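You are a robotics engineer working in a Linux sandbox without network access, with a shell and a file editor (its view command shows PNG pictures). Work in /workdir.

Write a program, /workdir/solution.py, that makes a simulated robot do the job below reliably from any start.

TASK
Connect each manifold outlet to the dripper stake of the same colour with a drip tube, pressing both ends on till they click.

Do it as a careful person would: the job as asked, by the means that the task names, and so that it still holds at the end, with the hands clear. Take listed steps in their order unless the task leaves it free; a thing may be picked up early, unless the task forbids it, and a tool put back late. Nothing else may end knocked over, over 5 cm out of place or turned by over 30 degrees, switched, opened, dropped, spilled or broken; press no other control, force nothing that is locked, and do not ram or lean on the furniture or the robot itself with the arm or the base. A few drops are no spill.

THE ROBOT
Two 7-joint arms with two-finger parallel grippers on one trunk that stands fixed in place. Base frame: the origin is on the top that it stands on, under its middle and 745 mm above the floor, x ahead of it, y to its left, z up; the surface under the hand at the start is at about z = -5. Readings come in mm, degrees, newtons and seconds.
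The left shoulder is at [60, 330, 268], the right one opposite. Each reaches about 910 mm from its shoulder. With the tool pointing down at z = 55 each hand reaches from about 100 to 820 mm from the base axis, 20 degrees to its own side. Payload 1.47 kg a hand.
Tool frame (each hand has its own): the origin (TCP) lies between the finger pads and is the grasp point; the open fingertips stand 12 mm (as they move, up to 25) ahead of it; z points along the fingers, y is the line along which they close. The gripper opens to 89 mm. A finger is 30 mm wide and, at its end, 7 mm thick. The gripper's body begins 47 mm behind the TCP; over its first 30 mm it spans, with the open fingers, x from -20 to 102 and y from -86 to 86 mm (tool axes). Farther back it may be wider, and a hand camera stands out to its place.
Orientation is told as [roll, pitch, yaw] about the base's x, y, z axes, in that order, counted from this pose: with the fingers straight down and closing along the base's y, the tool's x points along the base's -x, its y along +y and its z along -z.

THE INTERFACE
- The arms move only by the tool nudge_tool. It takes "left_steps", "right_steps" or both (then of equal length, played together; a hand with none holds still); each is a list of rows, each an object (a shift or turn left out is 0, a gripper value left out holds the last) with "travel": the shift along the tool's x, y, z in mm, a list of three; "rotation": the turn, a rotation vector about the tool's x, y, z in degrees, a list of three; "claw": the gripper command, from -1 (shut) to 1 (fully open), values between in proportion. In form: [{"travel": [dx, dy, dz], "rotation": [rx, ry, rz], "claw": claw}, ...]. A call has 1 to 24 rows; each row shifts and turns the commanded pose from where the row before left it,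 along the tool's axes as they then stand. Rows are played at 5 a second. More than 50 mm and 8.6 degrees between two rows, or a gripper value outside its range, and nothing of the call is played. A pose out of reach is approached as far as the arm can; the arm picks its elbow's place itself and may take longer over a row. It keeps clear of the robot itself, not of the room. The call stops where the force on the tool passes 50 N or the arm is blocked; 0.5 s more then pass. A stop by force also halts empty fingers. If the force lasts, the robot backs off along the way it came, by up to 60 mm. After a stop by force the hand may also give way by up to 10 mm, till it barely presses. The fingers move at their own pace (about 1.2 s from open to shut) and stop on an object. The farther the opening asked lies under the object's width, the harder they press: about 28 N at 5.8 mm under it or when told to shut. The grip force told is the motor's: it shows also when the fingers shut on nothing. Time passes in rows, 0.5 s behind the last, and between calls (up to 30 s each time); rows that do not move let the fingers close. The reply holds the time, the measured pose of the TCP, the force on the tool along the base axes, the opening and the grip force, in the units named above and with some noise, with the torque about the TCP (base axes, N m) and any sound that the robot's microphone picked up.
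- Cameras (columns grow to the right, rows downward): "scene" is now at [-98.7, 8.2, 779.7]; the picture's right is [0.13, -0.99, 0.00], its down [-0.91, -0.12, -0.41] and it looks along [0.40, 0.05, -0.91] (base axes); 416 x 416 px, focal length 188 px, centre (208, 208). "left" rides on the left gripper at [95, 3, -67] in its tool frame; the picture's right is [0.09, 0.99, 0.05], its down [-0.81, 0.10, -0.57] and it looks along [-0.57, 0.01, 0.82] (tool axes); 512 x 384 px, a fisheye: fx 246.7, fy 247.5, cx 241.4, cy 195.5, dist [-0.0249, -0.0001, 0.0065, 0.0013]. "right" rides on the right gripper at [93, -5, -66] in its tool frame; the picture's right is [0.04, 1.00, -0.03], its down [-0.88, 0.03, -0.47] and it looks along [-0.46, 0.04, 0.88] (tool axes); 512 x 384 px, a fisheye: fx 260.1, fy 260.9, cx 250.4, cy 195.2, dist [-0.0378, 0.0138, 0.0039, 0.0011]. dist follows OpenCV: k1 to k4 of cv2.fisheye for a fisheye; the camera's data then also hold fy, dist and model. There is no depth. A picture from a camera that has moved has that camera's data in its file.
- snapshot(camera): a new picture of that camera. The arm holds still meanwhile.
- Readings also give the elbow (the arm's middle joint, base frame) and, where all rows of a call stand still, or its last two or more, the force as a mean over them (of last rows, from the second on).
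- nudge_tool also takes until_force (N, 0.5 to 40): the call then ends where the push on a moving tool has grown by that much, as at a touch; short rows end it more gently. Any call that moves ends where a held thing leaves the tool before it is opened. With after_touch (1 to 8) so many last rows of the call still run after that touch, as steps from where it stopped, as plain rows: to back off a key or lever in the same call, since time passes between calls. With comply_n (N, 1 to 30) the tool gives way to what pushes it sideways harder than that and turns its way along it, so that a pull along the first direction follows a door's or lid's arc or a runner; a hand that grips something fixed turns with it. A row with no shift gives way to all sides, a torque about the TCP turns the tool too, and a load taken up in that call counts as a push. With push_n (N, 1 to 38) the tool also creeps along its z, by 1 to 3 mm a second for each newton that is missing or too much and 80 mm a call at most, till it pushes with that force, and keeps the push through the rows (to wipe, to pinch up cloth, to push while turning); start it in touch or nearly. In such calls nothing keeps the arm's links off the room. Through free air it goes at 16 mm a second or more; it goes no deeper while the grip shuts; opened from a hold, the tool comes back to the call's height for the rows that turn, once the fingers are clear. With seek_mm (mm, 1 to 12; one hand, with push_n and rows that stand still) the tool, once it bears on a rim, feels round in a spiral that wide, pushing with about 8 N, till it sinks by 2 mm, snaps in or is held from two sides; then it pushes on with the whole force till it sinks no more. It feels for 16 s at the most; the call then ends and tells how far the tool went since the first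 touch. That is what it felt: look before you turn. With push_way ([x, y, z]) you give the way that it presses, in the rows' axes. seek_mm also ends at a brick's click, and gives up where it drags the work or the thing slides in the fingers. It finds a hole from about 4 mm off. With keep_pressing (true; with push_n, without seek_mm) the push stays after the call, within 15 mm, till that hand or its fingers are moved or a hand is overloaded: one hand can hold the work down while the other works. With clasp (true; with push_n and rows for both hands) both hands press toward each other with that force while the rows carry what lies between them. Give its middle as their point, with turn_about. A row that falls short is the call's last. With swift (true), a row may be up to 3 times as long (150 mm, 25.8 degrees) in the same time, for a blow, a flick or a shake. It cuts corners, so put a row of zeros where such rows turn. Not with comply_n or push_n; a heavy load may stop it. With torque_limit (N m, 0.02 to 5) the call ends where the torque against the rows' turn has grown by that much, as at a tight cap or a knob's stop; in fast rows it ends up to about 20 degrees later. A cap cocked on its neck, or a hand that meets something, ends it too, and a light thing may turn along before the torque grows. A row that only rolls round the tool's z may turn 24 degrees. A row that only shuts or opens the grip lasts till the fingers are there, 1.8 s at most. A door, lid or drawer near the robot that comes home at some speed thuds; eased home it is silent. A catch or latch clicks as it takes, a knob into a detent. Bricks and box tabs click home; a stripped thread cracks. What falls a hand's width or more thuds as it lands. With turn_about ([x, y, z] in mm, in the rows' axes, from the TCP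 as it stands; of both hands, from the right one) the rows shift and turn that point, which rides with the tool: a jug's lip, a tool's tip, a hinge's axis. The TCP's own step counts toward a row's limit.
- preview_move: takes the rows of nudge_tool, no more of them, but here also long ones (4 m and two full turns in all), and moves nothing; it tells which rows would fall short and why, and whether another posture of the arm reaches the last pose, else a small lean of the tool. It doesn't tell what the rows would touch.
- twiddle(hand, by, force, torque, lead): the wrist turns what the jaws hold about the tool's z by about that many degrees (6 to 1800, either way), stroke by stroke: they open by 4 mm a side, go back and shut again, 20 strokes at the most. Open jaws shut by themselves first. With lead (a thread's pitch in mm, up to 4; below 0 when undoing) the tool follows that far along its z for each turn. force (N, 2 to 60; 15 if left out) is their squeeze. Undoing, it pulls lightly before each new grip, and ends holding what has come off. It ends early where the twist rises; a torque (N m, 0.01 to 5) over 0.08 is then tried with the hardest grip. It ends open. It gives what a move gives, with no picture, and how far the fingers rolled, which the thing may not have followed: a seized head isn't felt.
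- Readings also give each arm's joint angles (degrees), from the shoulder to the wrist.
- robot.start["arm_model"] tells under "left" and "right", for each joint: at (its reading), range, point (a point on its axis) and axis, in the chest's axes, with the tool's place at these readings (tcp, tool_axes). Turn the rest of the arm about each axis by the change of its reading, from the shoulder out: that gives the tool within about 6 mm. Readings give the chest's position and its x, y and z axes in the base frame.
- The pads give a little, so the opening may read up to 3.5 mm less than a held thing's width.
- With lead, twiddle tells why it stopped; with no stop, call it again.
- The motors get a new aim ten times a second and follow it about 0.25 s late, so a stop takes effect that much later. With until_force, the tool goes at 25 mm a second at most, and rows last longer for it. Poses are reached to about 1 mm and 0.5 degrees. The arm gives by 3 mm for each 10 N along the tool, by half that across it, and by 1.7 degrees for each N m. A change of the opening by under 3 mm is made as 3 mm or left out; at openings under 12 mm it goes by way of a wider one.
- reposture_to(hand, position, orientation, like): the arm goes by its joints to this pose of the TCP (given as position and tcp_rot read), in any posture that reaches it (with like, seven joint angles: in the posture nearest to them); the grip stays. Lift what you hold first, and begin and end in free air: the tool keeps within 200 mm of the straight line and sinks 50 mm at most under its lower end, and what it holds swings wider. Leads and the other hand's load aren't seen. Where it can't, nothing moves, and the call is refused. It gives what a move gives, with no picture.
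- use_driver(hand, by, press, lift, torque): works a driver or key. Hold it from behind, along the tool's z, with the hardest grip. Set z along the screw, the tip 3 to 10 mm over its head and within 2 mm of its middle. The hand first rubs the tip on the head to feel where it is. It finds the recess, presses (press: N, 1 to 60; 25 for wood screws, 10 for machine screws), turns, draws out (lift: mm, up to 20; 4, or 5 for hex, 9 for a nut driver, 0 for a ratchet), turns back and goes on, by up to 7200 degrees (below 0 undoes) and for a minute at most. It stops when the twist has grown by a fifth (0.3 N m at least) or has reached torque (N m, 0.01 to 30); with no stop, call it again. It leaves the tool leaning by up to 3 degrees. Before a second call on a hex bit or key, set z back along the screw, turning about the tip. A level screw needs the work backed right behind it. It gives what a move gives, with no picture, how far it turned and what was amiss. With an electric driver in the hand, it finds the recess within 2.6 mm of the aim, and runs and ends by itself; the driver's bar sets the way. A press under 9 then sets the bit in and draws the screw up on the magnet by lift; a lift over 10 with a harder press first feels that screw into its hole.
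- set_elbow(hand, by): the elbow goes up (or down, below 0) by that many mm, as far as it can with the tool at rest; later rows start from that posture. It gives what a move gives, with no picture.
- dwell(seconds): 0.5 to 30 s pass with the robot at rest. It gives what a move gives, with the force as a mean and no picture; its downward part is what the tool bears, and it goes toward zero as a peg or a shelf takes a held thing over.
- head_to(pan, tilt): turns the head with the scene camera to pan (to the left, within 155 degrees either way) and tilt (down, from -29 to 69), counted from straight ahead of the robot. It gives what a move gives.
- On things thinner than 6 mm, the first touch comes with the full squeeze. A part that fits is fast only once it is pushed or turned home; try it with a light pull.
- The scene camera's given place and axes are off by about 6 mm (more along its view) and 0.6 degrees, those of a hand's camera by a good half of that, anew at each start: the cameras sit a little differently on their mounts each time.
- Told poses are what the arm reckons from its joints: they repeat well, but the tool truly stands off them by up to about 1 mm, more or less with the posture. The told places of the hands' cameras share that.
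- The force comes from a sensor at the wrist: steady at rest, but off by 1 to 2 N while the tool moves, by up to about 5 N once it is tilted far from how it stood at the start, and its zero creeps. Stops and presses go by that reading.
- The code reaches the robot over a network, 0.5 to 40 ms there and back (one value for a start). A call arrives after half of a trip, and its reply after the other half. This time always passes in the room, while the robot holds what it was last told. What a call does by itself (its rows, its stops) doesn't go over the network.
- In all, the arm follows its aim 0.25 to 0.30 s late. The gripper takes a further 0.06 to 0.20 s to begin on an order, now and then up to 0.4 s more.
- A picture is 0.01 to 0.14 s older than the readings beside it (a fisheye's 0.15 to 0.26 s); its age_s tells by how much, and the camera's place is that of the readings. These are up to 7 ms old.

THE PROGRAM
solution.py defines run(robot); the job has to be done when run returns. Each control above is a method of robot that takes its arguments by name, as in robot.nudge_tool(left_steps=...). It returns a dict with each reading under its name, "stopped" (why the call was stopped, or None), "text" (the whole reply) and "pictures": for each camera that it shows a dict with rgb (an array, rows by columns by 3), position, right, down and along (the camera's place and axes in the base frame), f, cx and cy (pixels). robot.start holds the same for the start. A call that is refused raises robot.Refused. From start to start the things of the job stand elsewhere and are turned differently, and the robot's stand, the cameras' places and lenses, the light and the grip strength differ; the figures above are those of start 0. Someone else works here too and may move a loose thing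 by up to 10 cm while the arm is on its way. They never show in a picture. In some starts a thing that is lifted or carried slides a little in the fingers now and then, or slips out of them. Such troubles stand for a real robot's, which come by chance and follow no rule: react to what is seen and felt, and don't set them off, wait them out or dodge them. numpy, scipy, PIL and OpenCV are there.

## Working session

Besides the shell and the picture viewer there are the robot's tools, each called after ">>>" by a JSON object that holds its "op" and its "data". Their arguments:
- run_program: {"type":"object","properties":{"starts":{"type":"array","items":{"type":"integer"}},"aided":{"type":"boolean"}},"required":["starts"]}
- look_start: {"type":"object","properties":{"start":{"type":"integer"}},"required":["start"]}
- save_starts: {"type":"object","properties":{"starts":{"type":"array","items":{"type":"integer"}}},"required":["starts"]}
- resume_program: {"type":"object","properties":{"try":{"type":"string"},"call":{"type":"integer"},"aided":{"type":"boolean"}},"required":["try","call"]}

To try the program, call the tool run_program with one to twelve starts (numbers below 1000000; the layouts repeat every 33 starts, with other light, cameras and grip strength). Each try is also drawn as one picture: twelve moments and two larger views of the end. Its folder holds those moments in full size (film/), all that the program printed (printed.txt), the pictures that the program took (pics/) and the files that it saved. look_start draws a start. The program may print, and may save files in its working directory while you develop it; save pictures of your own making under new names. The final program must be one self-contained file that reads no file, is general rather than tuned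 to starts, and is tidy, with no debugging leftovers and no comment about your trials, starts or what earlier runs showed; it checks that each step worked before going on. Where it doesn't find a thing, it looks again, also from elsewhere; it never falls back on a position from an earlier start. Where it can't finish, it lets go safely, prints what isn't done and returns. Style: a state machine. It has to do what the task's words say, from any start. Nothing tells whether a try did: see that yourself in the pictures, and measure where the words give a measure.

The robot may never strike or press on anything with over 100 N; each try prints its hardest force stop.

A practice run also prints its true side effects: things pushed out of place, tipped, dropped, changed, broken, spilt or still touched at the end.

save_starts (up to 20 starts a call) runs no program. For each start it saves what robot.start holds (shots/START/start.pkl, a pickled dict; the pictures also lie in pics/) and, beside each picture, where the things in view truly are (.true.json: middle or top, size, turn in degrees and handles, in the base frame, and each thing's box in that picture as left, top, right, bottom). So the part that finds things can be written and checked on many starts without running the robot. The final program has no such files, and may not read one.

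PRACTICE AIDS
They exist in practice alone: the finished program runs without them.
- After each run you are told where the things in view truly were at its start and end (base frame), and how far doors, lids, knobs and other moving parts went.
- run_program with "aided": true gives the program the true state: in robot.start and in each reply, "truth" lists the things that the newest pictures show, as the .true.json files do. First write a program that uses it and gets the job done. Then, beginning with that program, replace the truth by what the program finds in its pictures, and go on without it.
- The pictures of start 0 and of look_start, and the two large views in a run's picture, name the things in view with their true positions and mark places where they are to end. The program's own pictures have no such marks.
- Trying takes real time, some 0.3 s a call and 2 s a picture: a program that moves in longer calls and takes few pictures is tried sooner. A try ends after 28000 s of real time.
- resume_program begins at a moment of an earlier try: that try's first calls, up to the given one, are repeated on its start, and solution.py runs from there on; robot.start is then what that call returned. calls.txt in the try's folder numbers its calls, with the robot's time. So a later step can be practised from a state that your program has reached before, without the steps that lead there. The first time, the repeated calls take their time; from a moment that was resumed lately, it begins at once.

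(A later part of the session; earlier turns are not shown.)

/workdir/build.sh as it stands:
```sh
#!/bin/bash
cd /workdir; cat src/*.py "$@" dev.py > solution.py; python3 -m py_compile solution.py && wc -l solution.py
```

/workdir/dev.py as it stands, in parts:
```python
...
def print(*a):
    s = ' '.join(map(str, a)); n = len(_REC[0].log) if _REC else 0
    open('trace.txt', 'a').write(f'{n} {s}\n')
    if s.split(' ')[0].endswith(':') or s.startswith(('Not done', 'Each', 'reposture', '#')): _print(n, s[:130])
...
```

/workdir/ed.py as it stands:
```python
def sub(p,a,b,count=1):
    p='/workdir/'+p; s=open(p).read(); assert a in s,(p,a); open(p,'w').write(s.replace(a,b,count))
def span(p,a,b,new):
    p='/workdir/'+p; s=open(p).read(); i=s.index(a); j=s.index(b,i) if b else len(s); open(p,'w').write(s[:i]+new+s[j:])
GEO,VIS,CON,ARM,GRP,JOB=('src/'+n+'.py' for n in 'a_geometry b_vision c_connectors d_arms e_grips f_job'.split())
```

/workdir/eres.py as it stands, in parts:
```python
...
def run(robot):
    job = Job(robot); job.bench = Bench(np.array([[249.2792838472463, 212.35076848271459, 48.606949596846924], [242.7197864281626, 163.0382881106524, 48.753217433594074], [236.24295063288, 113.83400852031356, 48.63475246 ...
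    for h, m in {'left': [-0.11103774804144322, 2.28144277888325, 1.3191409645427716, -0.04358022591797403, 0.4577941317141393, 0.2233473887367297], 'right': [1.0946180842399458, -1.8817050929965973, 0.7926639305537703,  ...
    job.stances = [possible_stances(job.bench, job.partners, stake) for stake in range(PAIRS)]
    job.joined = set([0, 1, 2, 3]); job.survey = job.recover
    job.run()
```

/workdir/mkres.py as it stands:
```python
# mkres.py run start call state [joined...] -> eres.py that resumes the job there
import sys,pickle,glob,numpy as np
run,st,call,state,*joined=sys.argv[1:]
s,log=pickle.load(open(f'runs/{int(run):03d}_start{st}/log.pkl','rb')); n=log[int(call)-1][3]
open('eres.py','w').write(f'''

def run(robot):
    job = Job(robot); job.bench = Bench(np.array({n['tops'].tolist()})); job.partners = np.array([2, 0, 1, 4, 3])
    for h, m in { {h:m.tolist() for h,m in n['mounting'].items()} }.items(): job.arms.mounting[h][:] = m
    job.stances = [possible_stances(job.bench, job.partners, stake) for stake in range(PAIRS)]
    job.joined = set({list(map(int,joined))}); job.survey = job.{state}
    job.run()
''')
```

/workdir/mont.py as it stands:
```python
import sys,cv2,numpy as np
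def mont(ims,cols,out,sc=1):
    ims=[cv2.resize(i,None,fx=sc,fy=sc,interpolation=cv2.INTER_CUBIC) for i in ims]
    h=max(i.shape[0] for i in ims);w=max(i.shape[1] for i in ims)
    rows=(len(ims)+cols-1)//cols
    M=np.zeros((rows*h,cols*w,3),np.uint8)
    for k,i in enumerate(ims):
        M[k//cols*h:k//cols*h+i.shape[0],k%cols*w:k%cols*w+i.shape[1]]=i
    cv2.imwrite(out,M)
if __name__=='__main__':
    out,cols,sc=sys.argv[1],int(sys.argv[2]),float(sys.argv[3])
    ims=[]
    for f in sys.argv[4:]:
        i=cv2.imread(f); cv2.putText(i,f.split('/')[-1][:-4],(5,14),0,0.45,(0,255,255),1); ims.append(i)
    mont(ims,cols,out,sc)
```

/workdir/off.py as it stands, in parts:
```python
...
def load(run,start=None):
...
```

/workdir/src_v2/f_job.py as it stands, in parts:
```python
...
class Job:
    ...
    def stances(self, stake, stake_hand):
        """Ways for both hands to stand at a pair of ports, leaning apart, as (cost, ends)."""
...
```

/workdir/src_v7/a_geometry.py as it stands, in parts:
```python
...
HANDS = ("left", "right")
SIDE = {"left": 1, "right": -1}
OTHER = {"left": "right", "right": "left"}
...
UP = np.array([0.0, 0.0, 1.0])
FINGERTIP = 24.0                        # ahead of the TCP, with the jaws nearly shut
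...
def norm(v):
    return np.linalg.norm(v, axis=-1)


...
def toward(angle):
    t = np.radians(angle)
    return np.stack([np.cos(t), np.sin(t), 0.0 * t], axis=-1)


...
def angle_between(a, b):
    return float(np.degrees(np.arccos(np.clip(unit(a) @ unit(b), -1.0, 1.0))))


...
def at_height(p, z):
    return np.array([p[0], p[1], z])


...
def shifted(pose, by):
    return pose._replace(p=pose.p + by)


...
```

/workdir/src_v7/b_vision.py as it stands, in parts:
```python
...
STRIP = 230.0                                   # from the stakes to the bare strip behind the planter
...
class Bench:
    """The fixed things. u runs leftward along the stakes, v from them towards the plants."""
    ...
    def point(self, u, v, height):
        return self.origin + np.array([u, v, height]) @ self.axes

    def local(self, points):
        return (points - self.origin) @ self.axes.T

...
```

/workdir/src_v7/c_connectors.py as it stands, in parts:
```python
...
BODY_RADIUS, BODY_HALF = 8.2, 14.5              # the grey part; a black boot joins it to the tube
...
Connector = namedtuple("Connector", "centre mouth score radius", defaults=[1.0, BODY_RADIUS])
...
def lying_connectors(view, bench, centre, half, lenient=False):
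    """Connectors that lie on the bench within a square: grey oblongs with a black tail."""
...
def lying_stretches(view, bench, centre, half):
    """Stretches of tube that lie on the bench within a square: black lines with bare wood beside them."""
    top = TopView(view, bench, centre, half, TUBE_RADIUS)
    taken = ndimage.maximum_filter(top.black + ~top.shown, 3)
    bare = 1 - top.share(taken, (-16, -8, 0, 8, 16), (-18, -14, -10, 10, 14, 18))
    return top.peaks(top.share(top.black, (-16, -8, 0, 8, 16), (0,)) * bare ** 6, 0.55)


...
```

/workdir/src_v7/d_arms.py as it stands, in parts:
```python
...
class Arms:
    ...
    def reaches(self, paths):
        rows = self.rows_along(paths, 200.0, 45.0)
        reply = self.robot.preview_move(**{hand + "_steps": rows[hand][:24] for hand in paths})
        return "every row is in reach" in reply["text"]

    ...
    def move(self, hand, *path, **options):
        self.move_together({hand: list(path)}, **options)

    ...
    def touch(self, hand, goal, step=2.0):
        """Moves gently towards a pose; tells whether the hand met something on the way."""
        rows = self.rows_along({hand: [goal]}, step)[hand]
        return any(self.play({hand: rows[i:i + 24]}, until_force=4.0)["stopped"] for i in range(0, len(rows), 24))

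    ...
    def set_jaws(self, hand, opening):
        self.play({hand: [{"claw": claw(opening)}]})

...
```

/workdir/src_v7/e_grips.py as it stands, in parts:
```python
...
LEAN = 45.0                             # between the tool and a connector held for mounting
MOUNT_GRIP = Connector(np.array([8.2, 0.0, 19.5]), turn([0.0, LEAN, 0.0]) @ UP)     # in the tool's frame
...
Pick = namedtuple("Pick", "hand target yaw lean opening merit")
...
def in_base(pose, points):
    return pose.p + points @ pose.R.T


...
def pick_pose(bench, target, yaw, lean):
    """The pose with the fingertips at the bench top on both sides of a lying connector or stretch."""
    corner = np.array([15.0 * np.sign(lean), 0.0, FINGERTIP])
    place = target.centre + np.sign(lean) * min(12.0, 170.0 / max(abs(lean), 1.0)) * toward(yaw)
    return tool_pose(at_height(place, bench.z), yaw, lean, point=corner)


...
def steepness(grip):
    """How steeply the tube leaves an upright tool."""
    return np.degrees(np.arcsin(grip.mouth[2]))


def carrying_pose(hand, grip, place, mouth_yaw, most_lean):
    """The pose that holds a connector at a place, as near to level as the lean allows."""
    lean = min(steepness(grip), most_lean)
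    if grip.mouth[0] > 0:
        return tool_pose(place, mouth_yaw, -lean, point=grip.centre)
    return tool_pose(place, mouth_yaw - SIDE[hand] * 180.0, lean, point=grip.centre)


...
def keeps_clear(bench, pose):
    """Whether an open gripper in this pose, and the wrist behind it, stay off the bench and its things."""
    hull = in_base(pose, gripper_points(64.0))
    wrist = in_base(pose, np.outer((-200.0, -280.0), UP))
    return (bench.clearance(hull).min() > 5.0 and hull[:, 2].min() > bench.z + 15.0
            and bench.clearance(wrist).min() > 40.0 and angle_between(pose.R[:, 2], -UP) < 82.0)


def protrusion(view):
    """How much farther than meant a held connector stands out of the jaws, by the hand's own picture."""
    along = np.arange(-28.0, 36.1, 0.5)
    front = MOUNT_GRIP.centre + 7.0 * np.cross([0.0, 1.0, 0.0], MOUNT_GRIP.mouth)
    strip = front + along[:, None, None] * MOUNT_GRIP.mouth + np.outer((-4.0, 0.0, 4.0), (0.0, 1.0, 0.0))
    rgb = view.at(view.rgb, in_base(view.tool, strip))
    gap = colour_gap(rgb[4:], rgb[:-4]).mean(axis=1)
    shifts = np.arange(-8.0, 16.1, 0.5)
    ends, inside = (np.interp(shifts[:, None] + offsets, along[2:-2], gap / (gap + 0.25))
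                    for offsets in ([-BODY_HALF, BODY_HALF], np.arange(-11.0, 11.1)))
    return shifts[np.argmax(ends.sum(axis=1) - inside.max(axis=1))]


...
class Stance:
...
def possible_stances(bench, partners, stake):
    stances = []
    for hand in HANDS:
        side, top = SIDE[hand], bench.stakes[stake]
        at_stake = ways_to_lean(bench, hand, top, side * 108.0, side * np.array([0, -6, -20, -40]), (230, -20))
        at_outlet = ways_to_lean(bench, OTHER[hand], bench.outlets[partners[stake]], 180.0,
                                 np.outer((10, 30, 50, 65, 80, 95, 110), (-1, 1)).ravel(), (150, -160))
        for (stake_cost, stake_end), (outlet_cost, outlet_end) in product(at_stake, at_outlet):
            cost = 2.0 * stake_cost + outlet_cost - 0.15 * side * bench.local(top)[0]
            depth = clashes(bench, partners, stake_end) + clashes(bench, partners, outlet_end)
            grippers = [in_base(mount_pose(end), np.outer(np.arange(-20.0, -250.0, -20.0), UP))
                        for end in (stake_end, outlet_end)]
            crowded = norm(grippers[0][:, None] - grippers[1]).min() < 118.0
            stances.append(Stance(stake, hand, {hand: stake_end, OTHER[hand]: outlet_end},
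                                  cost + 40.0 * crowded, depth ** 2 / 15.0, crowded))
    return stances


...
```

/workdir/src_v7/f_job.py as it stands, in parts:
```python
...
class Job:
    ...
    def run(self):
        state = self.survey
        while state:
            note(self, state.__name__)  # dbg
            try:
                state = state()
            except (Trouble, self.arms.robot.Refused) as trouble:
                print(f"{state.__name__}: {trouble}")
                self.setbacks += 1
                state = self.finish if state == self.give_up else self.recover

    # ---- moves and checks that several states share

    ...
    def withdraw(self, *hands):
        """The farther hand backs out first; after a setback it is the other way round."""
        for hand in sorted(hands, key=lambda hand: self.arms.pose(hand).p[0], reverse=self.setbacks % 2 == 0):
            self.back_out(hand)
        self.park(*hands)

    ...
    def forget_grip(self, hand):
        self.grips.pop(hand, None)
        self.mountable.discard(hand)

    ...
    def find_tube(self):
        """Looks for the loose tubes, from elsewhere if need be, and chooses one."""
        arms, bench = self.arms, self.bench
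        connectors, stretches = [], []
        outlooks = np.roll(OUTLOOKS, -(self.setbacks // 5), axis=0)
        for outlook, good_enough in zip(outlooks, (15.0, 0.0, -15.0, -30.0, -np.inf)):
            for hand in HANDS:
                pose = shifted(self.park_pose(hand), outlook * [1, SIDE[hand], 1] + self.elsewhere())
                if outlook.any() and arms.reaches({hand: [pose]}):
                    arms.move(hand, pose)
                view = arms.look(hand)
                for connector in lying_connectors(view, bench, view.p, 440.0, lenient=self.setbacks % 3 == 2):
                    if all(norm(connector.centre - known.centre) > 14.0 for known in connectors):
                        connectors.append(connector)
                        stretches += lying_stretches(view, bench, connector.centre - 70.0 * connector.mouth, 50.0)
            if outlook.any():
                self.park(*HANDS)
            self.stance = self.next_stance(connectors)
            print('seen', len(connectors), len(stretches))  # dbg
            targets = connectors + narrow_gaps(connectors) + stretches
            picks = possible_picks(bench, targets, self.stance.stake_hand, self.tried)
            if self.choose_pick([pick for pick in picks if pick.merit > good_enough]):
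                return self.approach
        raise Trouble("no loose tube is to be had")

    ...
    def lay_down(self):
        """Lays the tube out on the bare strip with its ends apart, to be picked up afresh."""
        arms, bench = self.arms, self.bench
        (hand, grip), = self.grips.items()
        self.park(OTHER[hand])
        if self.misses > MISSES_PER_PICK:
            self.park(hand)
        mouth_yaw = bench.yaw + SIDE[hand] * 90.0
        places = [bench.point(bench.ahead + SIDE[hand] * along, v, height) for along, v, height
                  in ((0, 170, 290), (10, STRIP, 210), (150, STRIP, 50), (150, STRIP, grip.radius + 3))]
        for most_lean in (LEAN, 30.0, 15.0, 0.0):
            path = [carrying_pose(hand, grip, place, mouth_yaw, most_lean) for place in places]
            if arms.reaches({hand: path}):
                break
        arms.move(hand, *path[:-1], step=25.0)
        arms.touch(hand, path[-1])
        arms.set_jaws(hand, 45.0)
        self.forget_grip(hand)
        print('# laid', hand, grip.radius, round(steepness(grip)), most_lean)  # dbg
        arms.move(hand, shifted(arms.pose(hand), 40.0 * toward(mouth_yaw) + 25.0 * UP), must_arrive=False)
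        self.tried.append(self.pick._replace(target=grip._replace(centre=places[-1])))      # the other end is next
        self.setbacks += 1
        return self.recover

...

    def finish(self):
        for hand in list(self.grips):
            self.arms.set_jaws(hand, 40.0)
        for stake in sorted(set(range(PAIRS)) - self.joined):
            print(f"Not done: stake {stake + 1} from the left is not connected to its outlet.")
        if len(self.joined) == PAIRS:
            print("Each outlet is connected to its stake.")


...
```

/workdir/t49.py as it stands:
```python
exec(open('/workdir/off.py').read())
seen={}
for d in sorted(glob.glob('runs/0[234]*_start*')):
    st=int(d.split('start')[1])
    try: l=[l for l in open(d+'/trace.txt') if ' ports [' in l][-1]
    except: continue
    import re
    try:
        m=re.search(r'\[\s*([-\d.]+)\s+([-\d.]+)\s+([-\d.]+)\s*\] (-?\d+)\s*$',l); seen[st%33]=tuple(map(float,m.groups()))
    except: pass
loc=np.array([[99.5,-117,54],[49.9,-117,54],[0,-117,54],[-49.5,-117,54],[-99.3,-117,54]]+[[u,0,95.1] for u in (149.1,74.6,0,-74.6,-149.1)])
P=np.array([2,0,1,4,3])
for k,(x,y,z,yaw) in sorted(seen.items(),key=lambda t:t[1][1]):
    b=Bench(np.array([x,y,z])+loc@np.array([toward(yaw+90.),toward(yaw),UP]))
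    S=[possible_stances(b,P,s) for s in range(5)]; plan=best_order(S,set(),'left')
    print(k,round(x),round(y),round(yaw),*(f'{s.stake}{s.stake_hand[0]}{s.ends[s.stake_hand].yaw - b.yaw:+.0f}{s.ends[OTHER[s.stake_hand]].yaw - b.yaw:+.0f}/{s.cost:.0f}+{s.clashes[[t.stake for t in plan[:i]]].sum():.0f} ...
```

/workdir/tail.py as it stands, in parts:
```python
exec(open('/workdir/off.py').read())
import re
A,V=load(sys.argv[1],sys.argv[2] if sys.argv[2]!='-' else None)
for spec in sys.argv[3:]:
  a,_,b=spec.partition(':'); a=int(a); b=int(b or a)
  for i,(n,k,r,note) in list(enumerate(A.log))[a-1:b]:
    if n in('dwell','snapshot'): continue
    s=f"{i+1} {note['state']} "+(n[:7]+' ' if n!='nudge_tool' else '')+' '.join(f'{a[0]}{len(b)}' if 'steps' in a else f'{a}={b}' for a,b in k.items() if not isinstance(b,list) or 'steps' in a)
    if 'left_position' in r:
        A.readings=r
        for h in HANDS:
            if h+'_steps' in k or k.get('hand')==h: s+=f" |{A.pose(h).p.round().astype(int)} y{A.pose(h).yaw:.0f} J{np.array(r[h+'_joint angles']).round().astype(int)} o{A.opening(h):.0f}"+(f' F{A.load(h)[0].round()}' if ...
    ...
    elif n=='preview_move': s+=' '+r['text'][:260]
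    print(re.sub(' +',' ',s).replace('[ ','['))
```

```bash
cd /workdir && python tail.py 40 64 803:824 | cut -c1-230 | head -24; python - <<'E'
exec(open('/workdir/off.py').read())
A,V=load('40','64')
for v in V:
    if v.call<60 or 780<v.call<800:
        print(v.call,[np.round(t['centre']).astype(int).tolist() for t in v.truth if t['name']=='tube connector' and t['centre'][2]<30 and t['centre'][0]<200 and t['centre'][1]>0])
print([ (v.call+1,v.hand) for v in V if 690<v.call<805])
E
cat show.py
```

```text
803 find_tube repostu hand=right |[390 -367 312] y0 J[-21 -38 11 138 9 70 -15] o60 
804 find_tube preview r5 right hand would fall short: row 3, 4, 5 (row 3: the arm would meet the other arm; short by 4.0 mm and 1.0 degrees; no clear posture reaches the last pose from here; it does with the tool turned by [1.0, 1
805 find_tube preview r5 right hand would fall short: row 3, 4, 5 (row 3: the arm would meet the other arm; short by 4.0 mm and 1.0 degrees; no clear posture reaches the last pose from here; it does with the tool turned by [1.0, 1
806 find_tube preview r5 right hand would fall short: row 3, 4, 5 (row 3: the arm would meet the other arm; short by 4.0 mm and 1.0 degrees; no clear posture reaches the last pose from here; it does with the tool turned by [1.0, 1
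807 find_tube preview l5 left hand would fall short: row 5 (row 5: the arm would meet the robot's body; short by 86.0 mm and 0.0 degrees; another posture of the arm reaches the last pose)
808 find_tube preview l5 left hand would fall short: row 5 (row 5: the arm would meet the robot's body; short by 86.0 mm and 0.0 degrees; another posture of the arm reaches the last pose)
809 find_tube preview l5 left hand would fall short: row 5 (row 5: the arm would meet the robot's body; short by 86.0 mm and 0.0 degrees; another posture of the arm reaches the last pose)
810 find_tube preview l5 left hand would fall short: row 5 (row 5: the arm would meet the robot's body; short by 86.0 mm and 0.0 degrees; another posture of the arm reaches the last pose)
811 find_tube preview r5 right hand would fall short: row 3, 4, 5 (row 3: the arm would meet the other arm; short by 4.0 mm and 1.0 degrees; no clear posture reaches the last pose from here; it does with the tool turned by [1.0, 1
812 find_tube preview r5 right hand would fall short: row 5 (row 5: the arm would meet the robot's body; short by 50.0 mm and 0.0 degrees; another posture of the arm reaches the last pose)
813 find_tube preview r5 right hand would fall short: row 5 (row 5: the arm would meet the robot's body; short by 50.0 mm and 0.0 degrees; another posture of the arm reaches the last pose)
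814 find_tube preview r5 right hand would fall short: row 5 (row 5: the arm would meet the robot's body; short by 50.0 mm and 0.0 degrees; another posture of the arm reaches the last pose)
815 find_tube preview r5 right hand would fall short: row 5 (row 5: the arm would meet the robot's body; short by 50.0 mm and 0.0 degrees; another posture of the arm reaches the last pose)
816 find_tube preview l5 left hand would fall short: row 4, 5 (row 4: the arm would meet the robot's body; short by 73.0 mm and 0.0 degrees; another posture of the arm reaches the last pose)
817 find_tube preview l5 left hand would fall short: row 4, 5 (row 4: the arm would meet the robot's body; short by 73.0 mm and 0.0 degrees; another posture of the arm reaches the last pose)
818 find_tube preview l5 left hand would fall short: row 4, 5 (row 4: the arm would meet the robot's body; short by 73.0 mm and 0.0 degrees; another posture of the arm reaches the last pose)
819 find_tube preview l5 left hand would fall short: row 4, 5 (row 4: the arm would meet the robot's body; short by 73.0 mm and 0.0 degrees; another posture of the arm reaches the last pose)
820 find_tube preview r5 right hand would fall short: row 3, 4, 5 (row 3: the arm would meet the other arm; short by 34.0 mm and 5.0 degrees; another posture of the arm reaches the last pose)
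821 find_tube preview r5 right hand would fall short: row 3, 4, 5 (row 3: the arm would meet the other arm; short by 39.0 mm and 6.0 degrees; no clear posture reaches the last pose from here; it does with the tool turned by [1.0, 
822 find_tube preview r5 right hand would fall short: row 3, 4, 5 (row 3: the arm would meet the other arm; short by 52.0 mm and 8.0 degrees; no clear posture reaches the last pose from here; it does with the tool turned by [11.0,
823 find_tube preview r5 right hand would fall short: row 3, 4, 5 (row 3: the arm would meet the other arm; short by 5.0 mm and 1.0 degrees; another posture of the arm reaches the last pose)
824 find_tube preview l5 left hand would fall short: row 4, 5 (row 4: joint 2, 4 at its end (1 is at the shoulder); short by 14.0 mm and 0.0 degrees; another posture of the arm reaches the last pose)
4 [[70, 63, -1], [185, 103, -1]]
11 [[70, 63, -1], [185, 103, -1]]
15 [[70, 63, -1], [185, 103, -1]]
19 [[70, 63, -1], [185, 103, -1]]
23 [[70, 63, -1], [185, 103, -1]]
27 [[70, 63, -1], [185, 103, -1]]
32 [[70, 63, -1], [185, 103, -1]]
36 [[70, 63, -1], [185, 103, -1]]
40 [[70, 63, -1], [185, 103, -1]]
44 [[70, 63, -1], [185, 103, -1]]
48 [[70, 63, -1], [185, 103, -1]]
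52 [[70, 63, -1], [185, 103, -1]]
54 [[70, 63, -1], [185, 103, -1]]
782 [[70, 63, -1], [185, 103, -1]]
786 [[70, 63, -1], [185, 103, -1]]
794 [[70, 63, -1], [185, 103, -1]]
798 [[70, 63, -1], [185, 103, -1]]
[(695, 'right'), (711, 'right'), (753, 'left'), (755, 'right'), (759, 'left'), (763, 'right'), (771, 'left'), (775, 'right'), (783, 'left'), (787, 'right'), (795, 'left'), (799, 'right')]
# show.py run start cols scale call call ... : the pictures taken at (or just before) these calls
exec(open('/workdir/off.py').read())
A,V=load(sys.argv[1],sys.argv[2]); cols=int(sys.argv[3]); k=float(sys.argv[4]); ims=[]
for c in map(int,sys.argv[5:]):
    v=[v for v in V if v.call<c][-1]; im=cv2.resize(bgr(v),None,fx=k,fy=k,interpolation=cv2.INTER_AREA)
    cv2.putText(im,f'{v.call+1} {v.hand} {v.note["state"]}',(3,14),0,0.5,(0,255,255),1); ims.append(im)
while len(ims)%cols: ims.append(ims[0]*0)
cv2.imwrite('/workdir/v/a.png',np.vstack([np.hstack(ims[i:i+cols]) for i in range(0,len(ims),cols)]))
```

```bash
cd /workdir && python show.py 40 64 2 1 711 759
```

```text
(no output)
```

View /workdir/v/a.png

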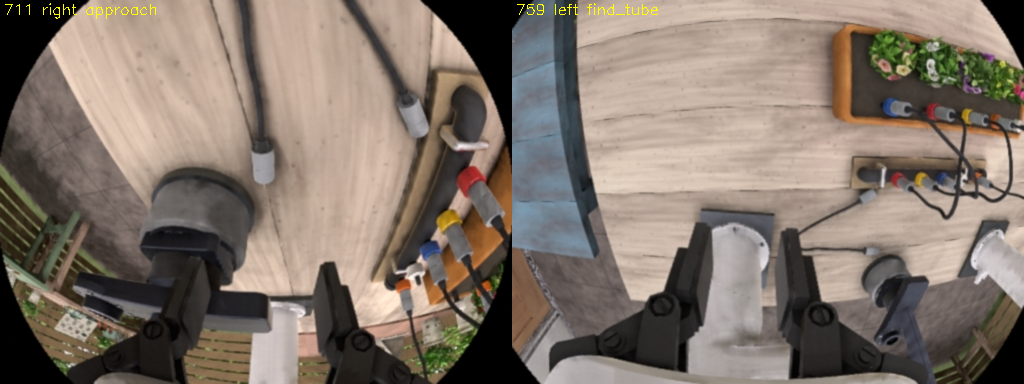

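```bash
cd /workdir && grep -n "def lying_stretches" -A42 src/c_connectors.py; python - <<'E'
exec(open('/workdir/off.py').read())
A,V=load('40','64'); b=Bench(A.log[-1][3]['tops'])
for v in V:
    if 750<v.call<802 or v.call==710:
        cs=lying_connectors(v,b,v.p,440.0)
        print(v.call+1,v.hand,[(c.centre[:2].round(),[s.centre[:2].round().astype(int).tolist() for s in lying_stretches(v,b,c.centre-70*c.mouth,50.)]) for c in cs])
E
```

```text
88:def lying_stretches(view, bench, centre, half):
89-    """Stretches of tube that lie on the bench within a square: black lines with bare wood beside them."""
90-    top = TopView(view, bench, centre, half, TUBE_RADIUS)
91-    taken = ndimage.maximum_filter(top.black + ~top.shown, 3)
92-    bare = 1 - top.share(taken, (-16, -8, 0, 8, 16), (-18, -14, -10, 10, 14, 18))
93-    return top.peaks(top.share(top.black, (-16, -8, 0, 8, 16), (0,)) * bare ** 6, 0.55)
94-
95-
96-def narrow_gaps(connectors):
97-    """The gaps between connectors that lie too close together for a finger."""
98-    return [Connector((a.centre + b.centre) / 2, unit(a.mouth + np.sign(a.mouth @ b.mouth) * b.mouth), radius=0.0)
99-            for a, b in combinations(connectors, 2) if norm(a.centre - b.centre) < 32.0]
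100-
101-
102-def colour_gap(a, b):
103-    """How unlike two colours are; a change of hue counts for more than one of shade."""
104-    ratio = np.log((a + 10.0) / (b + 10.0))
105-    shade = ratio.mean(axis=-1, keepdims=True)
106-    return np.hypot(shade[..., 0], 3.0 * norm(ratio - shade))
107-
108-
109-def connector_match(view, centres, mouths, slack):
110-    """How well a picture shows a connector in each of these poses, to within `slack`; 0 to 1."""
111-    to_eye = view.p - centres
112-    aside = unit(np.cross(mouths, to_eye))
113-    front = np.cross(aside, mouths) * -np.sign(np.sum(to_eye * mouths, axis=-1, keepdims=True))
114-
115-    def colours(along, across, radius=0.0):
116-        spots = [[centres + a * mouths + b * aside + np.sqrt(max(radius ** 2 - b ** 2, 0.0)) * front
117-                  for b in across] for a in along]
118-        return view.at(view.rgb, np.array(spots))
119-
120-    def edge(inside, outside):
121-        gap = colour_gap(inside, outside)
122-        return (gap ** 2 / (gap ** 2 + 0.22 ** 2)).mean(axis=(0, 1))
123-
124-    along, sides = (-10.0, -3.5, 3.5, 10.0), np.array([-1.0, 1.0])
125-    body = colours(along, sides * (BODY_RADIUS - slack), BODY_RADIUS)
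126-    flanks = edge(body, colours(along, sides * (BODY_RADIUS + slack)))
127-    plain = ramp(colour_gap(body[1:], body[:-1]).mean(axis=(0, 1)), 0.45, 0.08)
128-    lip = colours((BODY_HALF - slack - 6.0, BODY_HALF - slack, BODY_HALF + slack), (-4.0, 4.0), BODY_RADIUS)
129-    end = edge(lip[1:2], lip[2:]) * (1.0 - edge(lip[:1], lip[1:2]))
130-    tail = colours((-19.0, -25.0, -31.0), (-7.5, 0.0, 7.5)).sum(axis=-1)
711 right [(array([187.,  97.]), [[150, 147], [158, 136]]), (array([69., 54.]), [[71, 120], [70, 132], [71, 107], [70, 147]])]
753 left [(array([186.,  98.]), [[166, 128]])]
755 right []
759 left [(array([188.,  99.]), [[149, 155], [156, 143], [162, 133]]), (array([71., 55.]), [[72, 98], [73, 118], [72, 86]])]
763 right [(array([70., 58.]), []), (array([182., 101.]), [[195, 17]])]
771 left []
775 right []
783 left [(array([187.,  96.]), [[144, 164], [153, 150], [124, 193], [133, 181], [159, 139], [115, 203]])]
787 right []
795 left [(array([185., 101.]), [[154, 145], [146, 157], [132, 177], [122, 191], [160, 135], [113, 202], [106, 210], [187, 117]])]
799 right []
```

```bash
cd /workdir && python - <<'E'
from ed import *
sub(JOB,'''                    if all(norm(connector.centre - known.centre) > 14.0 for known in connectors):
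                        connectors.append(connector)
                        stretches += lying_stretches(view, bench, connector.centre - 70.0 * connector.mouth, 50.0)
''','''                    if is_new(connector, connectors, 14.0):
                        connectors.append(connector)
                    behind = lying_stretches(view, bench, connector.centre - 70.0 * connector.mouth, 50.0)
                    stretches += [stretch for stretch in behind if is_new(stretch, stretches, 9.0)]
''')
sub(CON,'''def narrow_gaps(''','''def is_new(seen, known, apart):
    return all(norm(seen.centre - other.centre) > apart for other in known)


def narrow_gaps(''')
sub(GRP,'''            stances.append(Stance(stake, hand, {hand: stake_end, OTHER[hand]: outlet_end},
                                  cost + 40.0 * crowded, depth ** 2 / 15.0, crowded))
''','''            cost += 40.0 * crowded + 2.0 * max(0.0, 175.0 - norm(grippers[0][-1] - grippers[1][-1]))
            stances.append(Stance(stake, hand, {hand: stake_end, OTHER[hand]: outlet_end},
                                  cost, depth ** 2 / 15.0, crowded))
''')
span(JOB,'''        places = [bench.point(bench.ahead + SIDE[hand] * along, v, height)''','''        arms.touch(hand, path[-1])
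''','''        for aside, most_lean in product((0.0, 60.0, 120.0), (LEAN, 30.0, 15.0, 0.0)):
            places = [bench.point(bench.ahead + SIDE[hand] * (aside + along), v, height) for along, v, height
                      in ((0, 170, 290), (10, STRIP, 210), (150, STRIP, 50), (150, STRIP, grip.radius + 3))]
            path = [carrying_pose(hand, grip, place, mouth_yaw, most_lean) for place in places]
            if keeps_clear(bench, path[-2]) and arms.reaches({hand: path}):
                break
        for pose in path[:-1]:
            arms.move(hand, pose, step=25.0, must_arrive=pose is path[-2])
''')
sub(JOB,'''round(steepness(grip)), most_lean)''','''round(steepness(grip)), most_lean, aside)''')
sub(JOB,'''                state = self.finish if state == self.give_up else self.recover
''','''                state = {self.give_up: self.set_down, self.set_down: self.finish}.get(state, self.recover)
''')
sub(JOB,'''    def finish(self):
''','''    def set_down(self):
        """The last resort: each hand lowers what it holds right where it is, before it lets go."""
        for hand in set(self.grips) - self.snapped:
            now = self.arms.pose(hand)
            self.arms.touch(hand, now._replace(p=at_height(now.p, self.bench.z + FINGERTIP)), step=5.0)
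        if self.bench:
            self.withdraw(*HANDS)
        return self.finish

    def finish(self):
''')
E
python t49.py | head -8; cat e14.py
```

```text
10 327 -262 0 3l+108-100/52+0 4r-108-245/45+0 2l+108+130/20+0 1l+108+150/1+0 0l+108+130/12+41
21 352 -201 -6 3r-108-245/33+0 4r-108-245/4+0 2l+108+170/4+0 1l+108+170/-7+0 0l+108+150/-10+2
16 344 -158 -6 2l+108+170/4+0 3r-102-245/20+0 1l+108+190/-7+0 4r-108-230/-2+0 0l+108+170/-18+0
17 356 -151 4 2l+108+170/4+0 1l+108+170/-7+0 3r-108-245/22+0 4r-108-230/-2+0 0l+108+150/-10+2
26 354 -149 14 3r-108-245/35+0 4r-108-245/4+0 2l-252+150/12+0 1l+108+170/-7+0 0l+108+150/15+2
28 314 -112 3 2l+108+190/9+0 1l+108+190/-7+0 3r-102-245/20+0 4r-108-210/-4+0 0l+102+170/-4+0
19 372 -106 -1 2l+108+170/4+0 3r-108-230/9+0 1l+108+170/-7+0 4r-108-210/-10+0 0l+108+170/-18+0
18 329 -97 8 2l+108+170/4+0 1l+108+190/-7+0 3r-108-245/15+0 4r-108-210/-3+0 0l+88+170/1+0


def straighten(self):
    arms, bench = self.arms, self.bench
    hand, = self.mountable
    holder = OTHER[hand]
    outward = bench.yaw + SIDE[hand] * 90.0
    held = in_base(arms.pose(holder), self.grips[holder].centre)
    near, far = (carrying_pose(hand, MOUNT_GRIP, held + d * unit(toward(outward) - 0.45 * UP), outward, 10.0) for d in (270.0, 420.0))
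    arms.move(hand, near, step=25.0)
    print('# touch', arms.touch(hand, far, step=4.0), norm(in_base(arms.pose(hand), MOUNT_GRIP.centre) - held), arms.load(hand)[0])
    arms.robot.snapshot(camera='scene'); arms.look(hand); print('     held', arms.opening(hand), check_grip(self, hand))
    arms.rest(2.0)
    arms.move(hand, near, step=25.0)
    arms.robot.snapshot(camera='scene')
    return self.let_go

def run(robot):
    job = Job(robot); job.bench = Bench(np.array([[231.77437410721464, -58.010662269857626, 54.882658133828244], [234.91912126310754, -107.61518231570248, 54.82142179333568], [237.98242807825343, -157.30591328970834, 54.700673060087944], [241.1060948178452, -206.93765101786005, 54.64004914413273], [244.37782806127396, -256.6468284634149, 54.56734641435637], [345.445991110196, -1.1571404115376867, 96.3293369780739], [350.1328182317024, -75.53219580932658, 96.31331301678384], [354.86975397136194, -149.93369132280299, 96.25571091961908], [359.58108064151946, -224.34494634400843, 96.18205094089576], [364.3353076749776, -298.6957550935854, 96.05079026887817]])); job.partners = np.array([2, 0, 1, 4, 3])
    for h, m in {'left': [-3.168964689258483, 0.15425641890090314, 8.23299609998225, -0.5058066056531675, 0.1173219101746201, -0.20538669290111433], 'right': [3.192612531793631, 2.7234007253500496, -0.6532469294476094, -0.2843644499391088, 0.2476073449756616, 0.008230170216005746]}.items(): job.arms.mounting[h][:] = m
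    job.stances = [possible_stances(job.bench, job.partners, stake) for stake in range(PAIRS)]
    job.joined = {1, 2, 3, 4}
    yaws = {'left': 111.63256254131977, 'right': 153.63256254131977}
    job.stance = min((s for s in job.stances[0] if s.stake_hand == 'left'), key=lambda s: sum(abs(s.ends[h].yaw - yaws[h]) for h in HANDS))
    job.grips = dict(right=Connector(np.array([0.008433122029545992, 0.3328240180696104, 17.67750600369811]), np.array([-0.9999743451563946, 0.0015912963790735456, -0.006984039294997037])), left=MOUNT_GRIP)
    job.pick = Pick('right', job.grips['right'], 0, 0, 38, 0)
    job.mountable = {'left'}
    job.arms.winding = dict(left=90, right=-90)
    Job.straighten = straighten
    job.survey = job.straighten
    job.run()
```

```bash
cd /workdir && python - <<'E'
exec(open('/workdir/off.py').read())
A,V=load('40','21'); b=Bench(A.log[-1][3]['tops'])
def g(lean,flip,r=BODY_RADIUS):
    t=Connector(b.point(300,0,r),toward(0.),radius=r); p=pick_pose(b,t,flip,lean); return t._replace(centre=(t.centre-p.p)@p.R,mouth=t.mouth@p.R)
for name,grip in [('mount',MOUNT_GRIP)]+[((l,f),g(l,f)) for l in (0,32,-45,-55) for f in (0.,180.)]:
  hand='left'; o=''
  for aside, most_lean in product((0.0, 60.0, 120.0), (LEAN, 30.0, 15.0, 0.0)):
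    p=carrying_pose(hand,grip,b.point(b.ahead+aside+150,STRIP,50),b.yaw+90,most_lean); o+=str(int(keeps_clear(b,p)))
  print(name,o)
E
python mkres.py 40 21 179 lay_down && python - <<'E'
s=open('/workdir/eres.py').read()
s=s.replace("    job.run()","""    job.stance = min((s for s in job.stances[3] if s.stake_hand == 'left'), key=lambda s: s.cost)
    job.grips = dict(left=MOUNT_GRIP); job.pick = Pick('left', MOUNT_GRIP, 0, 0, 38, 0); job.mountable = {'left'}; job.misses = 4; job.setbacks = 3
    job.arms.winding = dict(left=100, right=100)
    job.run()""")
open('/workdir/eres.py','w').write(s)
E
./build.sh eres.py; grep -n . runs/040_start21/calls.txt | sed -n '140,150p' | cut -c1-120; tail -2 runs/040_start21/calls.txt | cut -c1-100
```

```text
mount 111111111100
(0, 0.0) 111111110000
(0, 180.0) 111111111111
(32, 0.0) 000000000000
(32, 180.0) 111111111110
(-45, 0.0) 111111101100
(-45, 180.0) 000000000000
(-55, 0.0) 111111101100
(-55, 180.0) 000000000000
1692 solution.py
140:140 163.3 s nudge_tool
141:141 165.1 s nudge_tool
142:142 166.1 s dwell
143:143 166.2 s snapshot
144:144 167.2 s dwell
145:145 167.2 s snapshot
146:146 167.3 s preview_move
147:147 174.5 s nudge_tool
148:148 175.3 s nudge_tool
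149:149 176.8 s dwell
150:150 178.6 s nudge_tool
493 506.7 s nudge_tool
494 507.9 s nudge_tool
```

```bash
cd /workdir && python - <<'E'
from ed import *
span(JOB,'''        mouth_yaw = bench.yaw + SIDE[hand] * 90.0
        for aside, most_lean''','''        self.setbacks += 1
        return self.recover

    def give_up''','''        paths = list(laying_paths(bench, hand, grip))
        path = next((path for path in paths if arms.reaches({hand: path})), paths[self.setbacks % len(paths)])
        for pose in path[:-1]:
            arms.move(hand, pose, step=25.0, must_arrive=pose is path[-2])
        arms.touch(hand, path[-1])
        arms.set_jaws(hand, 45.0)
        self.forget_grip(hand)
        print('# laid', hand, grip.radius, round(steepness(grip)), bench.local(path[-1].p), round(angle_between(path[-1].R[:, 2], -UP)))  # dbg
        arms.move(hand, shifted(arms.pose(hand), 40.0 * SIDE[hand] * bench.u + 25.0 * UP), must_arrive=False)
        laid = grip._replace(centre=in_base(path[-1], grip.centre))
        self.tried.append(self.pick._replace(target=laid))      # the other end is next
''')
sub(GRP,'''def protrusion(view):''','''def laying_paths(bench, hand, grip):
    """Ways to trail a held tube along the bare strip and set its end down there."""
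    side = SIDE[hand]
    trail = ((0, 170, 290), (10, STRIP, 210), (150, STRIP, 50), (150, STRIP, grip.radius + 3))
    for aside, most_lean in product((0.0, 60.0, -60.0, 120.0, -120.0), (LEAN, 30.0, 15.0, 0.0)):
        places = [bench.point(bench.ahead + side * (aside + along), v, height) for along, v, height in trail]
        path = [carrying_pose(hand, grip, place, bench.yaw + side * 90.0, most_lean) for place in places]
        if keeps_clear(bench, path[-2]) or aside == -120.0:
            yield path


def protrusion(view):''')
E
./build.sh eres.py; python - <<'E'
exec(open('/workdir/off.py').read())
A,V=load('40','21'); b=Bench(A.log[-1][3]['tops'])
def g(lean,flip,r=BODY_RADIUS):
    t=Connector(b.point(300,0,r),toward(0.),radius=r); p=pick_pose(b,t,flip,lean); return t._replace(centre=(t.centre-p.p)@p.R,mouth=t.mouth@p.R)
for name,grip in [('mount',MOUNT_GRIP)]+[((l,f),g(l,f)) for l in (0,32,-45,-55) for f in (0.,180.)]:
  print(name,[len(list(laying_paths(b,h,grip))) for h in HANDS])
E
```

```text
1699 solution.py
mount [18, 20]
(0, 0.0) [16, 20]
(0, 180.0) [20, 20]
(32, 0.0) [8, 20]
(32, 180.0) [19, 20]
(-45, 0.0) [17, 20]
(-45, 180.0) [4, 20]
(-55, 0.0) [17, 20]
(-55, 180.0) [4, 16]
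```

>>> {"op": "resume_program", "data": {"try": "040_start21", "call": 179, "aided": true}}

```text
start 21: the program ran to its end; ended at 1084 s after 822 calls; force stops 0; side effects: none; picture: runs/041_start21/film.png
truly, at the start (base frame, mm): drip tube middle [149.0, 165.0, -2.0]; tube connector middle [224.0, 133.0, 1.0], turned 54.0 degrees; tube connector middle [178.0, 84.0, 0.0], turned 22.0 degrees; drip tube middle [306.0, 130.0, -4.0]; tube connector middle [314.0, 43.0, 0.0], turned 25.0 degrees; tube connector middle [355.0, 58.0, 0.0], turned -162.0 degrees; drip tube middle [341.0, 119.0, 3.0]; tube connector middle [425.0, 59.0, 1.0], turned 49.0 degrees; tube connector middle [420.0, 155.0, 1.0], turned 81.0 degrees; drip tube middle [-10.0, -557.0, -4.0]; tube connector middle [43.0, -486.0, 0.0], turned -50.0 degrees; tube connector middle [77.0, -532.0, 0.0], turned -58.0 degrees; drip tube middle [325.0, -535.0, -4.0]; tube connector middle [303.0, -436.0, 0.0], turned 169.0 degrees; white daisy plant middle [702.0, 291.0, 152.0], turned -6.0 degrees
truly, at the end (base frame, mm): drip tube middle [275.0, -274.0, 163.0]; tube connector middle [344.0, -276.0, 107.0], turned 63.0 degrees; tube connector middle [224.0, -289.0, 66.0], turned -18.0 degrees; drip tube middle [291.0, -166.0, 165.0]; tube connector middle [351.0, -201.0, 107.0], turned 93.0 degrees; tube connector middle [239.0, -140.0, 66.0], turned 76.0 degrees; drip tube middle [290.0, -89.0, 159.0]; tube connector middle [359.0, -126.0, 107.0], turned 126.0 degrees; tube connector middle [244.0, -90.0, 66.0], turned 62.0 degrees; drip tube middle [291.0, -117.0, 153.0]; tube connector middle [367.0, -52.0, 107.0], turned 81.0 degrees; tube connector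 middle [234.0, -189.0, 66.0], turned 43.0 degrees; drip tube middle [271.0, -292.0, 161.0]; tube connector middle [229.0, -239.0, 66.0], turned 177.0 degrees; tube connector middle [337.0, -350.0, 107.0], turned -126.0 degrees; lobelia plant middle [597.0, -761.0, 112.0], turned -6.0 degrees
17 # laid left 8.2 45 [301.8 230.   30.7] 0
822 Each outlet is connected to its stake.
calls 822 real 1832 cpu 26
```

```bash
cd /workdir && grep -E "plan|joined|  no " runs/041_start21/trace.txt | cut -c1-130 | head -30; grep -n "joined" runs/040_start64/trace.txt; python mkres.py 40 64 658 find_tube 0 1 2 3 && ./build.sh eres.py
```

```text
37   no 3 r -108 -245 ['l10other arm+', 'l9other arm+', 'l9other arm+']
40   no 3 r -102 -245 ['l10other arm+', 'l9other arm+', 'l9other arm+']
43   no 3 r -108 -230 ['l10other arm+', 'l9other arm+', 'l9other arm+']
50 plan 3l+108+130/54+0 4r-108-245/4+0 2l+108+170/4+0 1l+108+170/-7+0 0l+108+150/-10+2
193 joined 3 {'click': 1}
197 plan 4r-108-245/4+0 2l+108+170/4+0 1l+108+170/-7+0 0l+108+150/-10+2
352 joined 4 {'click': 1}
356 plan 2l+108+170/4+0 1l+108+170/-7+0 0l+108+150/-10+2
502 joined 2 {'click': 1}
506 plan 1l+108+170/-7+0 0l+108+150/-10+2
650 joined 1 {'click': 1}
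654 plan 0l+108+150/-10+2
725   no take 84 l1stretched+
725   no take 64 False
822 joined 0 {'click': 1}
20:202 joined 2 {'click': 1}
38:341 joined 3 {'click': 1}
56:478 joined 1 {'click': 1}
79:659 joined 0 {'click': 1}
176:1313 joined 4 {'click': 1}
1696 solution.py
```

>>> {"op": "resume_program", "data": {"try": "040_start64", "call": 658, "aided": true}}

```text
start 64: the program ran to its end; ended at 1121 s after 396 calls; force stops 0; side effects: none; picture: runs/042_start64/film.png
truly, at the start (base frame, mm): drip tube middle [102.0, 160.0, -6.0]; tube connector middle [70.0, 63.0, -1.0], turned -1.0 degrees; tube connector middle [185.0, 103.0, -1.0], turned -145.0 degrees; drip tube middle [323.0, 350.0, -6.0]; tube connector middle [274.0, 276.0, -1.0], turned 48.0 degrees; tube connector middle [316.0, 262.0, -1.0], turned 139.0 degrees; drip tube middle [460.0, 274.0, -6.0]; tube connector middle [500.0, 192.0, -1.0], turned 54.0 degrees; tube connector middle [538.0, 234.0, -1.0], turned -147.0 degrees; drip tube middle [298.0, -328.0, -6.0]; tube connector middle [216.0, -288.0, -1.0], turned -135.0 degrees; tube connector middle [262.0, -248.0, -1.0], turned 47.0 degrees; drip tube middle [597.0, -162.0, -6.0]; tube connector middle [508.0, -150.0, -1.0], turned -118.0 degrees; tube connector middle [539.0, -91.0, -1.0], turned 59.0 degrees; white daisy plant middle [608.0, 533.0, 149.0], turned 6.0 degrees
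truly, at the end (base frame, mm): drip tube middle [300.0, -123.0, 159.0]; tube connector middle [376.0, -167.0, 106.0], turned -37.0 degrees; tube connector middle [249.0, -79.0, 65.0], turned 12.0 degrees; drip tube middle [279.0, 83.0, 160.0]; tube connector middle [234.0, 70.0, 65.0], turned -106.0 degrees; tube connector middle [354.0, 57.0, 107.0], turned -58.0 degrees; drip tube middle [296.0, 14.0, 163.0]; tube connector middle [239.0, 20.0, 65.0], turned -65.0 degrees; tube connector middle [361.0, -18.0, 106.0], turned -56.0 degrees; drip tube middle [304.0, -121.0, 164.0]; tube connector middle [254.0, -129.0, 65.0], turned -107.0 degrees; tube connector middle [369.0, -92.0, 107.0], turned -109.0 degrees; drip tube middle [287.0, 52.0, 154.0]; tube connector middle [347.0, 131.0, 106.0], turned 106.0 degrees; tube connector middle [244.0, -30.0, 65.0], turned 97.0 degrees; white daisy plant middle [608.0, 533.0, 149.0], turned 6.0 degrees
84 # laid left 2.8 18 [164.8 229.2  30.3] 18
121 # parted right [573.8  62.6   0.4] 18.0
157 # parted right [562.2  61.9   0.4] 32.0
217 # parted right [550.8  63.7   0.4] 18.0
263 take: the left hand has lost its connector
396 Each outlet is connected to its stake.
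calls 396 real 599 cpu 13
```

```bash
cd /workdir && grep -vE "plan|seen" runs/042_start64/trace.txt | cut -c1-150 | head -30; python show.py 42 64 2 0.9 116 152 212 236
```

```text
70 pick left [112.7 202.4  -5. ] 2.8 -47.0 18.0 20.0 -27.0 moved 3 1 err[-69.5  96.5  -4. ] dtilt 0
84 # laid left 2.8 18 [164.8 229.2  30.3] 18
88 back right 160 10
90 back left 160 18
118 pick right [573.8  62.6   0.4] 0.0 -98.0 18.0 50.0 4.0 moved 9 -4 err[-7.7  3.6  1.4] dtilt -2
121 # parted right [573.8  62.6   0.4] 18.0
124 back right 160 18
129 back left 160 10
154 pick right [562.2  61.9   0.4] 0.0 -94.0 32.0 50.0 -11.0 moved 8 0 err[-8.5  2.8  2.4] dtilt 0
157 # parted right [562.2  61.9   0.4] 32.0
160 back left 160 10
162 back right 160 32
214 pick right [550.8  63.7   0.4] 0.0 -97.0 18.0 50.0 -17.0 moved 7 -3 err[-11.8   2.7   1.4] dtilt 2
217 # parted right [550.8  63.7   0.4] 18.0
220 back right 160 18
225 back left 160 10
238 pick right [580.9  65.5   0.4] 8.2 -75.0 0.0 38.0 16.0 moved 6 0 err[-0.2  3.4  1.4] dtilt 2
253 hang r S [-20.3 -21.1  35.1] [-23.5  -9.6 -96.7] 0.33 err[ 0.3 -0.9  1.3] dtilt -2
257     refit 0.31 err[-0.3 -0.2  0.5] dtilt 4
263      held 3.9 n,y,m[-17.6   3.2  24.8] tilt 21/16
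263 take: the left hand has lost its connector
266 back left 184 66
280 hang r S [ 2.5  2.4 34.7] [-31.7   5.2 -94.7] 0.5 err[-0.1 -0.7  0.7] dtilt 2
284     refit 0.49 err[-0.1 -0.9  0.5] dtilt 1
291      held 16.5 n,y,m[ 0.4  1.2 -0.2] tilt 19/17
304 hang l MO [31.6 -3.5 47.4] [ 26.2 -35.8 -89.6] 0.45 err[0.3 1.6 1.3] dtilt 1
308     refit 0.44 err[0.3 2.1 1. ] dtilt 1
316      held 16.5 n,y,m[1.8 0.1 0.8] tilt 26/24
321 over left -190 -0.5 n,y,m[ 0.1  0.2 -0.1] tilt 0/1
330 seat left 0 11.7 8.5 [-0.2 -0.2] 3  4/10.2/0 8/9.0/0 8/8.9/0 10/8.5/0
```

View /workdir/v/a.png

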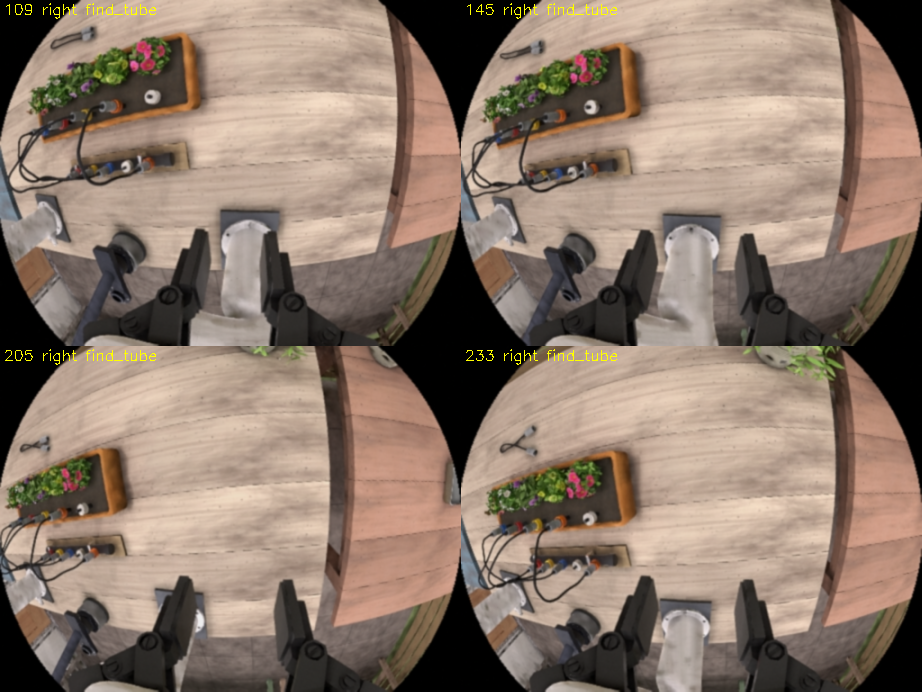

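```bash
cd /workdir && python tail.py 42 64 246:264 | cut -c1-200; python - <<'E'
exec(open('/workdir/off.py').read())
A,V=load('42','64')
for v in V:
    if 246<v.call<292: print(v.call+1,v.hand,round(v.readings['time'],1),[(t['centre'],t.get('tilt')) for t in v.truth if t['name']=='tube connector' and t['centre'][0]>450])
E
python show.py 42 64 2 0.9 253 257 261 263
```

```text
246 hold_out preview r1 every row is in reach
247 hold_out r6 |[650 -167 349] y-49 J[-8 39 46 51 -27 99 76] o17 
248 take l7 |[613 8 263] y84 J[-12 30 38 90 31 58 89] o89 
251 take l5 |[542 -7 262] y120 J[-10 3 43 124 54 21 107] o89 
254 take preview l2 every row is in reach
255 take l8 |[580 -84 206] y99 J[-8 33 43 103 58 34 78] o64 
258 take l4 |[581 -118 182] y100 J[-7 42 48 100 66 29 68] o64 
259 take l1 |[581 -118 182] y100 J[-7 42 48 101 66 29 67] o4 
250 left 966.5 [([649.0, -166.0, 331.0], 88), ([582.0, -130.0, 170.0], 16)]
253 left 969.0 [([649.0, -166.0, 331.0], 88), ([581.0, -130.0, 170.0], 17)]
257 left 974.0 [([649.0, -166.0, 331.0], 88), ([581.0, -131.0, 170.0], 17)]
261 right 978.5 [([649.0, -166.0, 331.0], 88), ([585.0, -156.0, 153.0], 16)]
263 left 979.5 [([649.0, -166.0, 331.0], 88), ([585.0, -156.0, 153.0], 16)]
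277 left 1000.5 [([650.0, -95.0, 330.0], 88), ([572.0, -108.0, 170.0], 17)]
280 left 1003.2 [([650.0, -95.0, 330.0], 88), ([572.0, -108.0, 170.0], 17)]
284 left 1007.7 [([650.0, -95.0, 330.0], 88), ([572.0, -108.0, 170.0], 17)]
289 right 1012.7 [([650.0, -95.0, 330.0], 88), ([573.0, -108.0, 170.0], 17)]
291 left 1013.7 [([650.0, -95.0, 330.0], 88), ([573.0, -108.0, 170.0], 17)]
```

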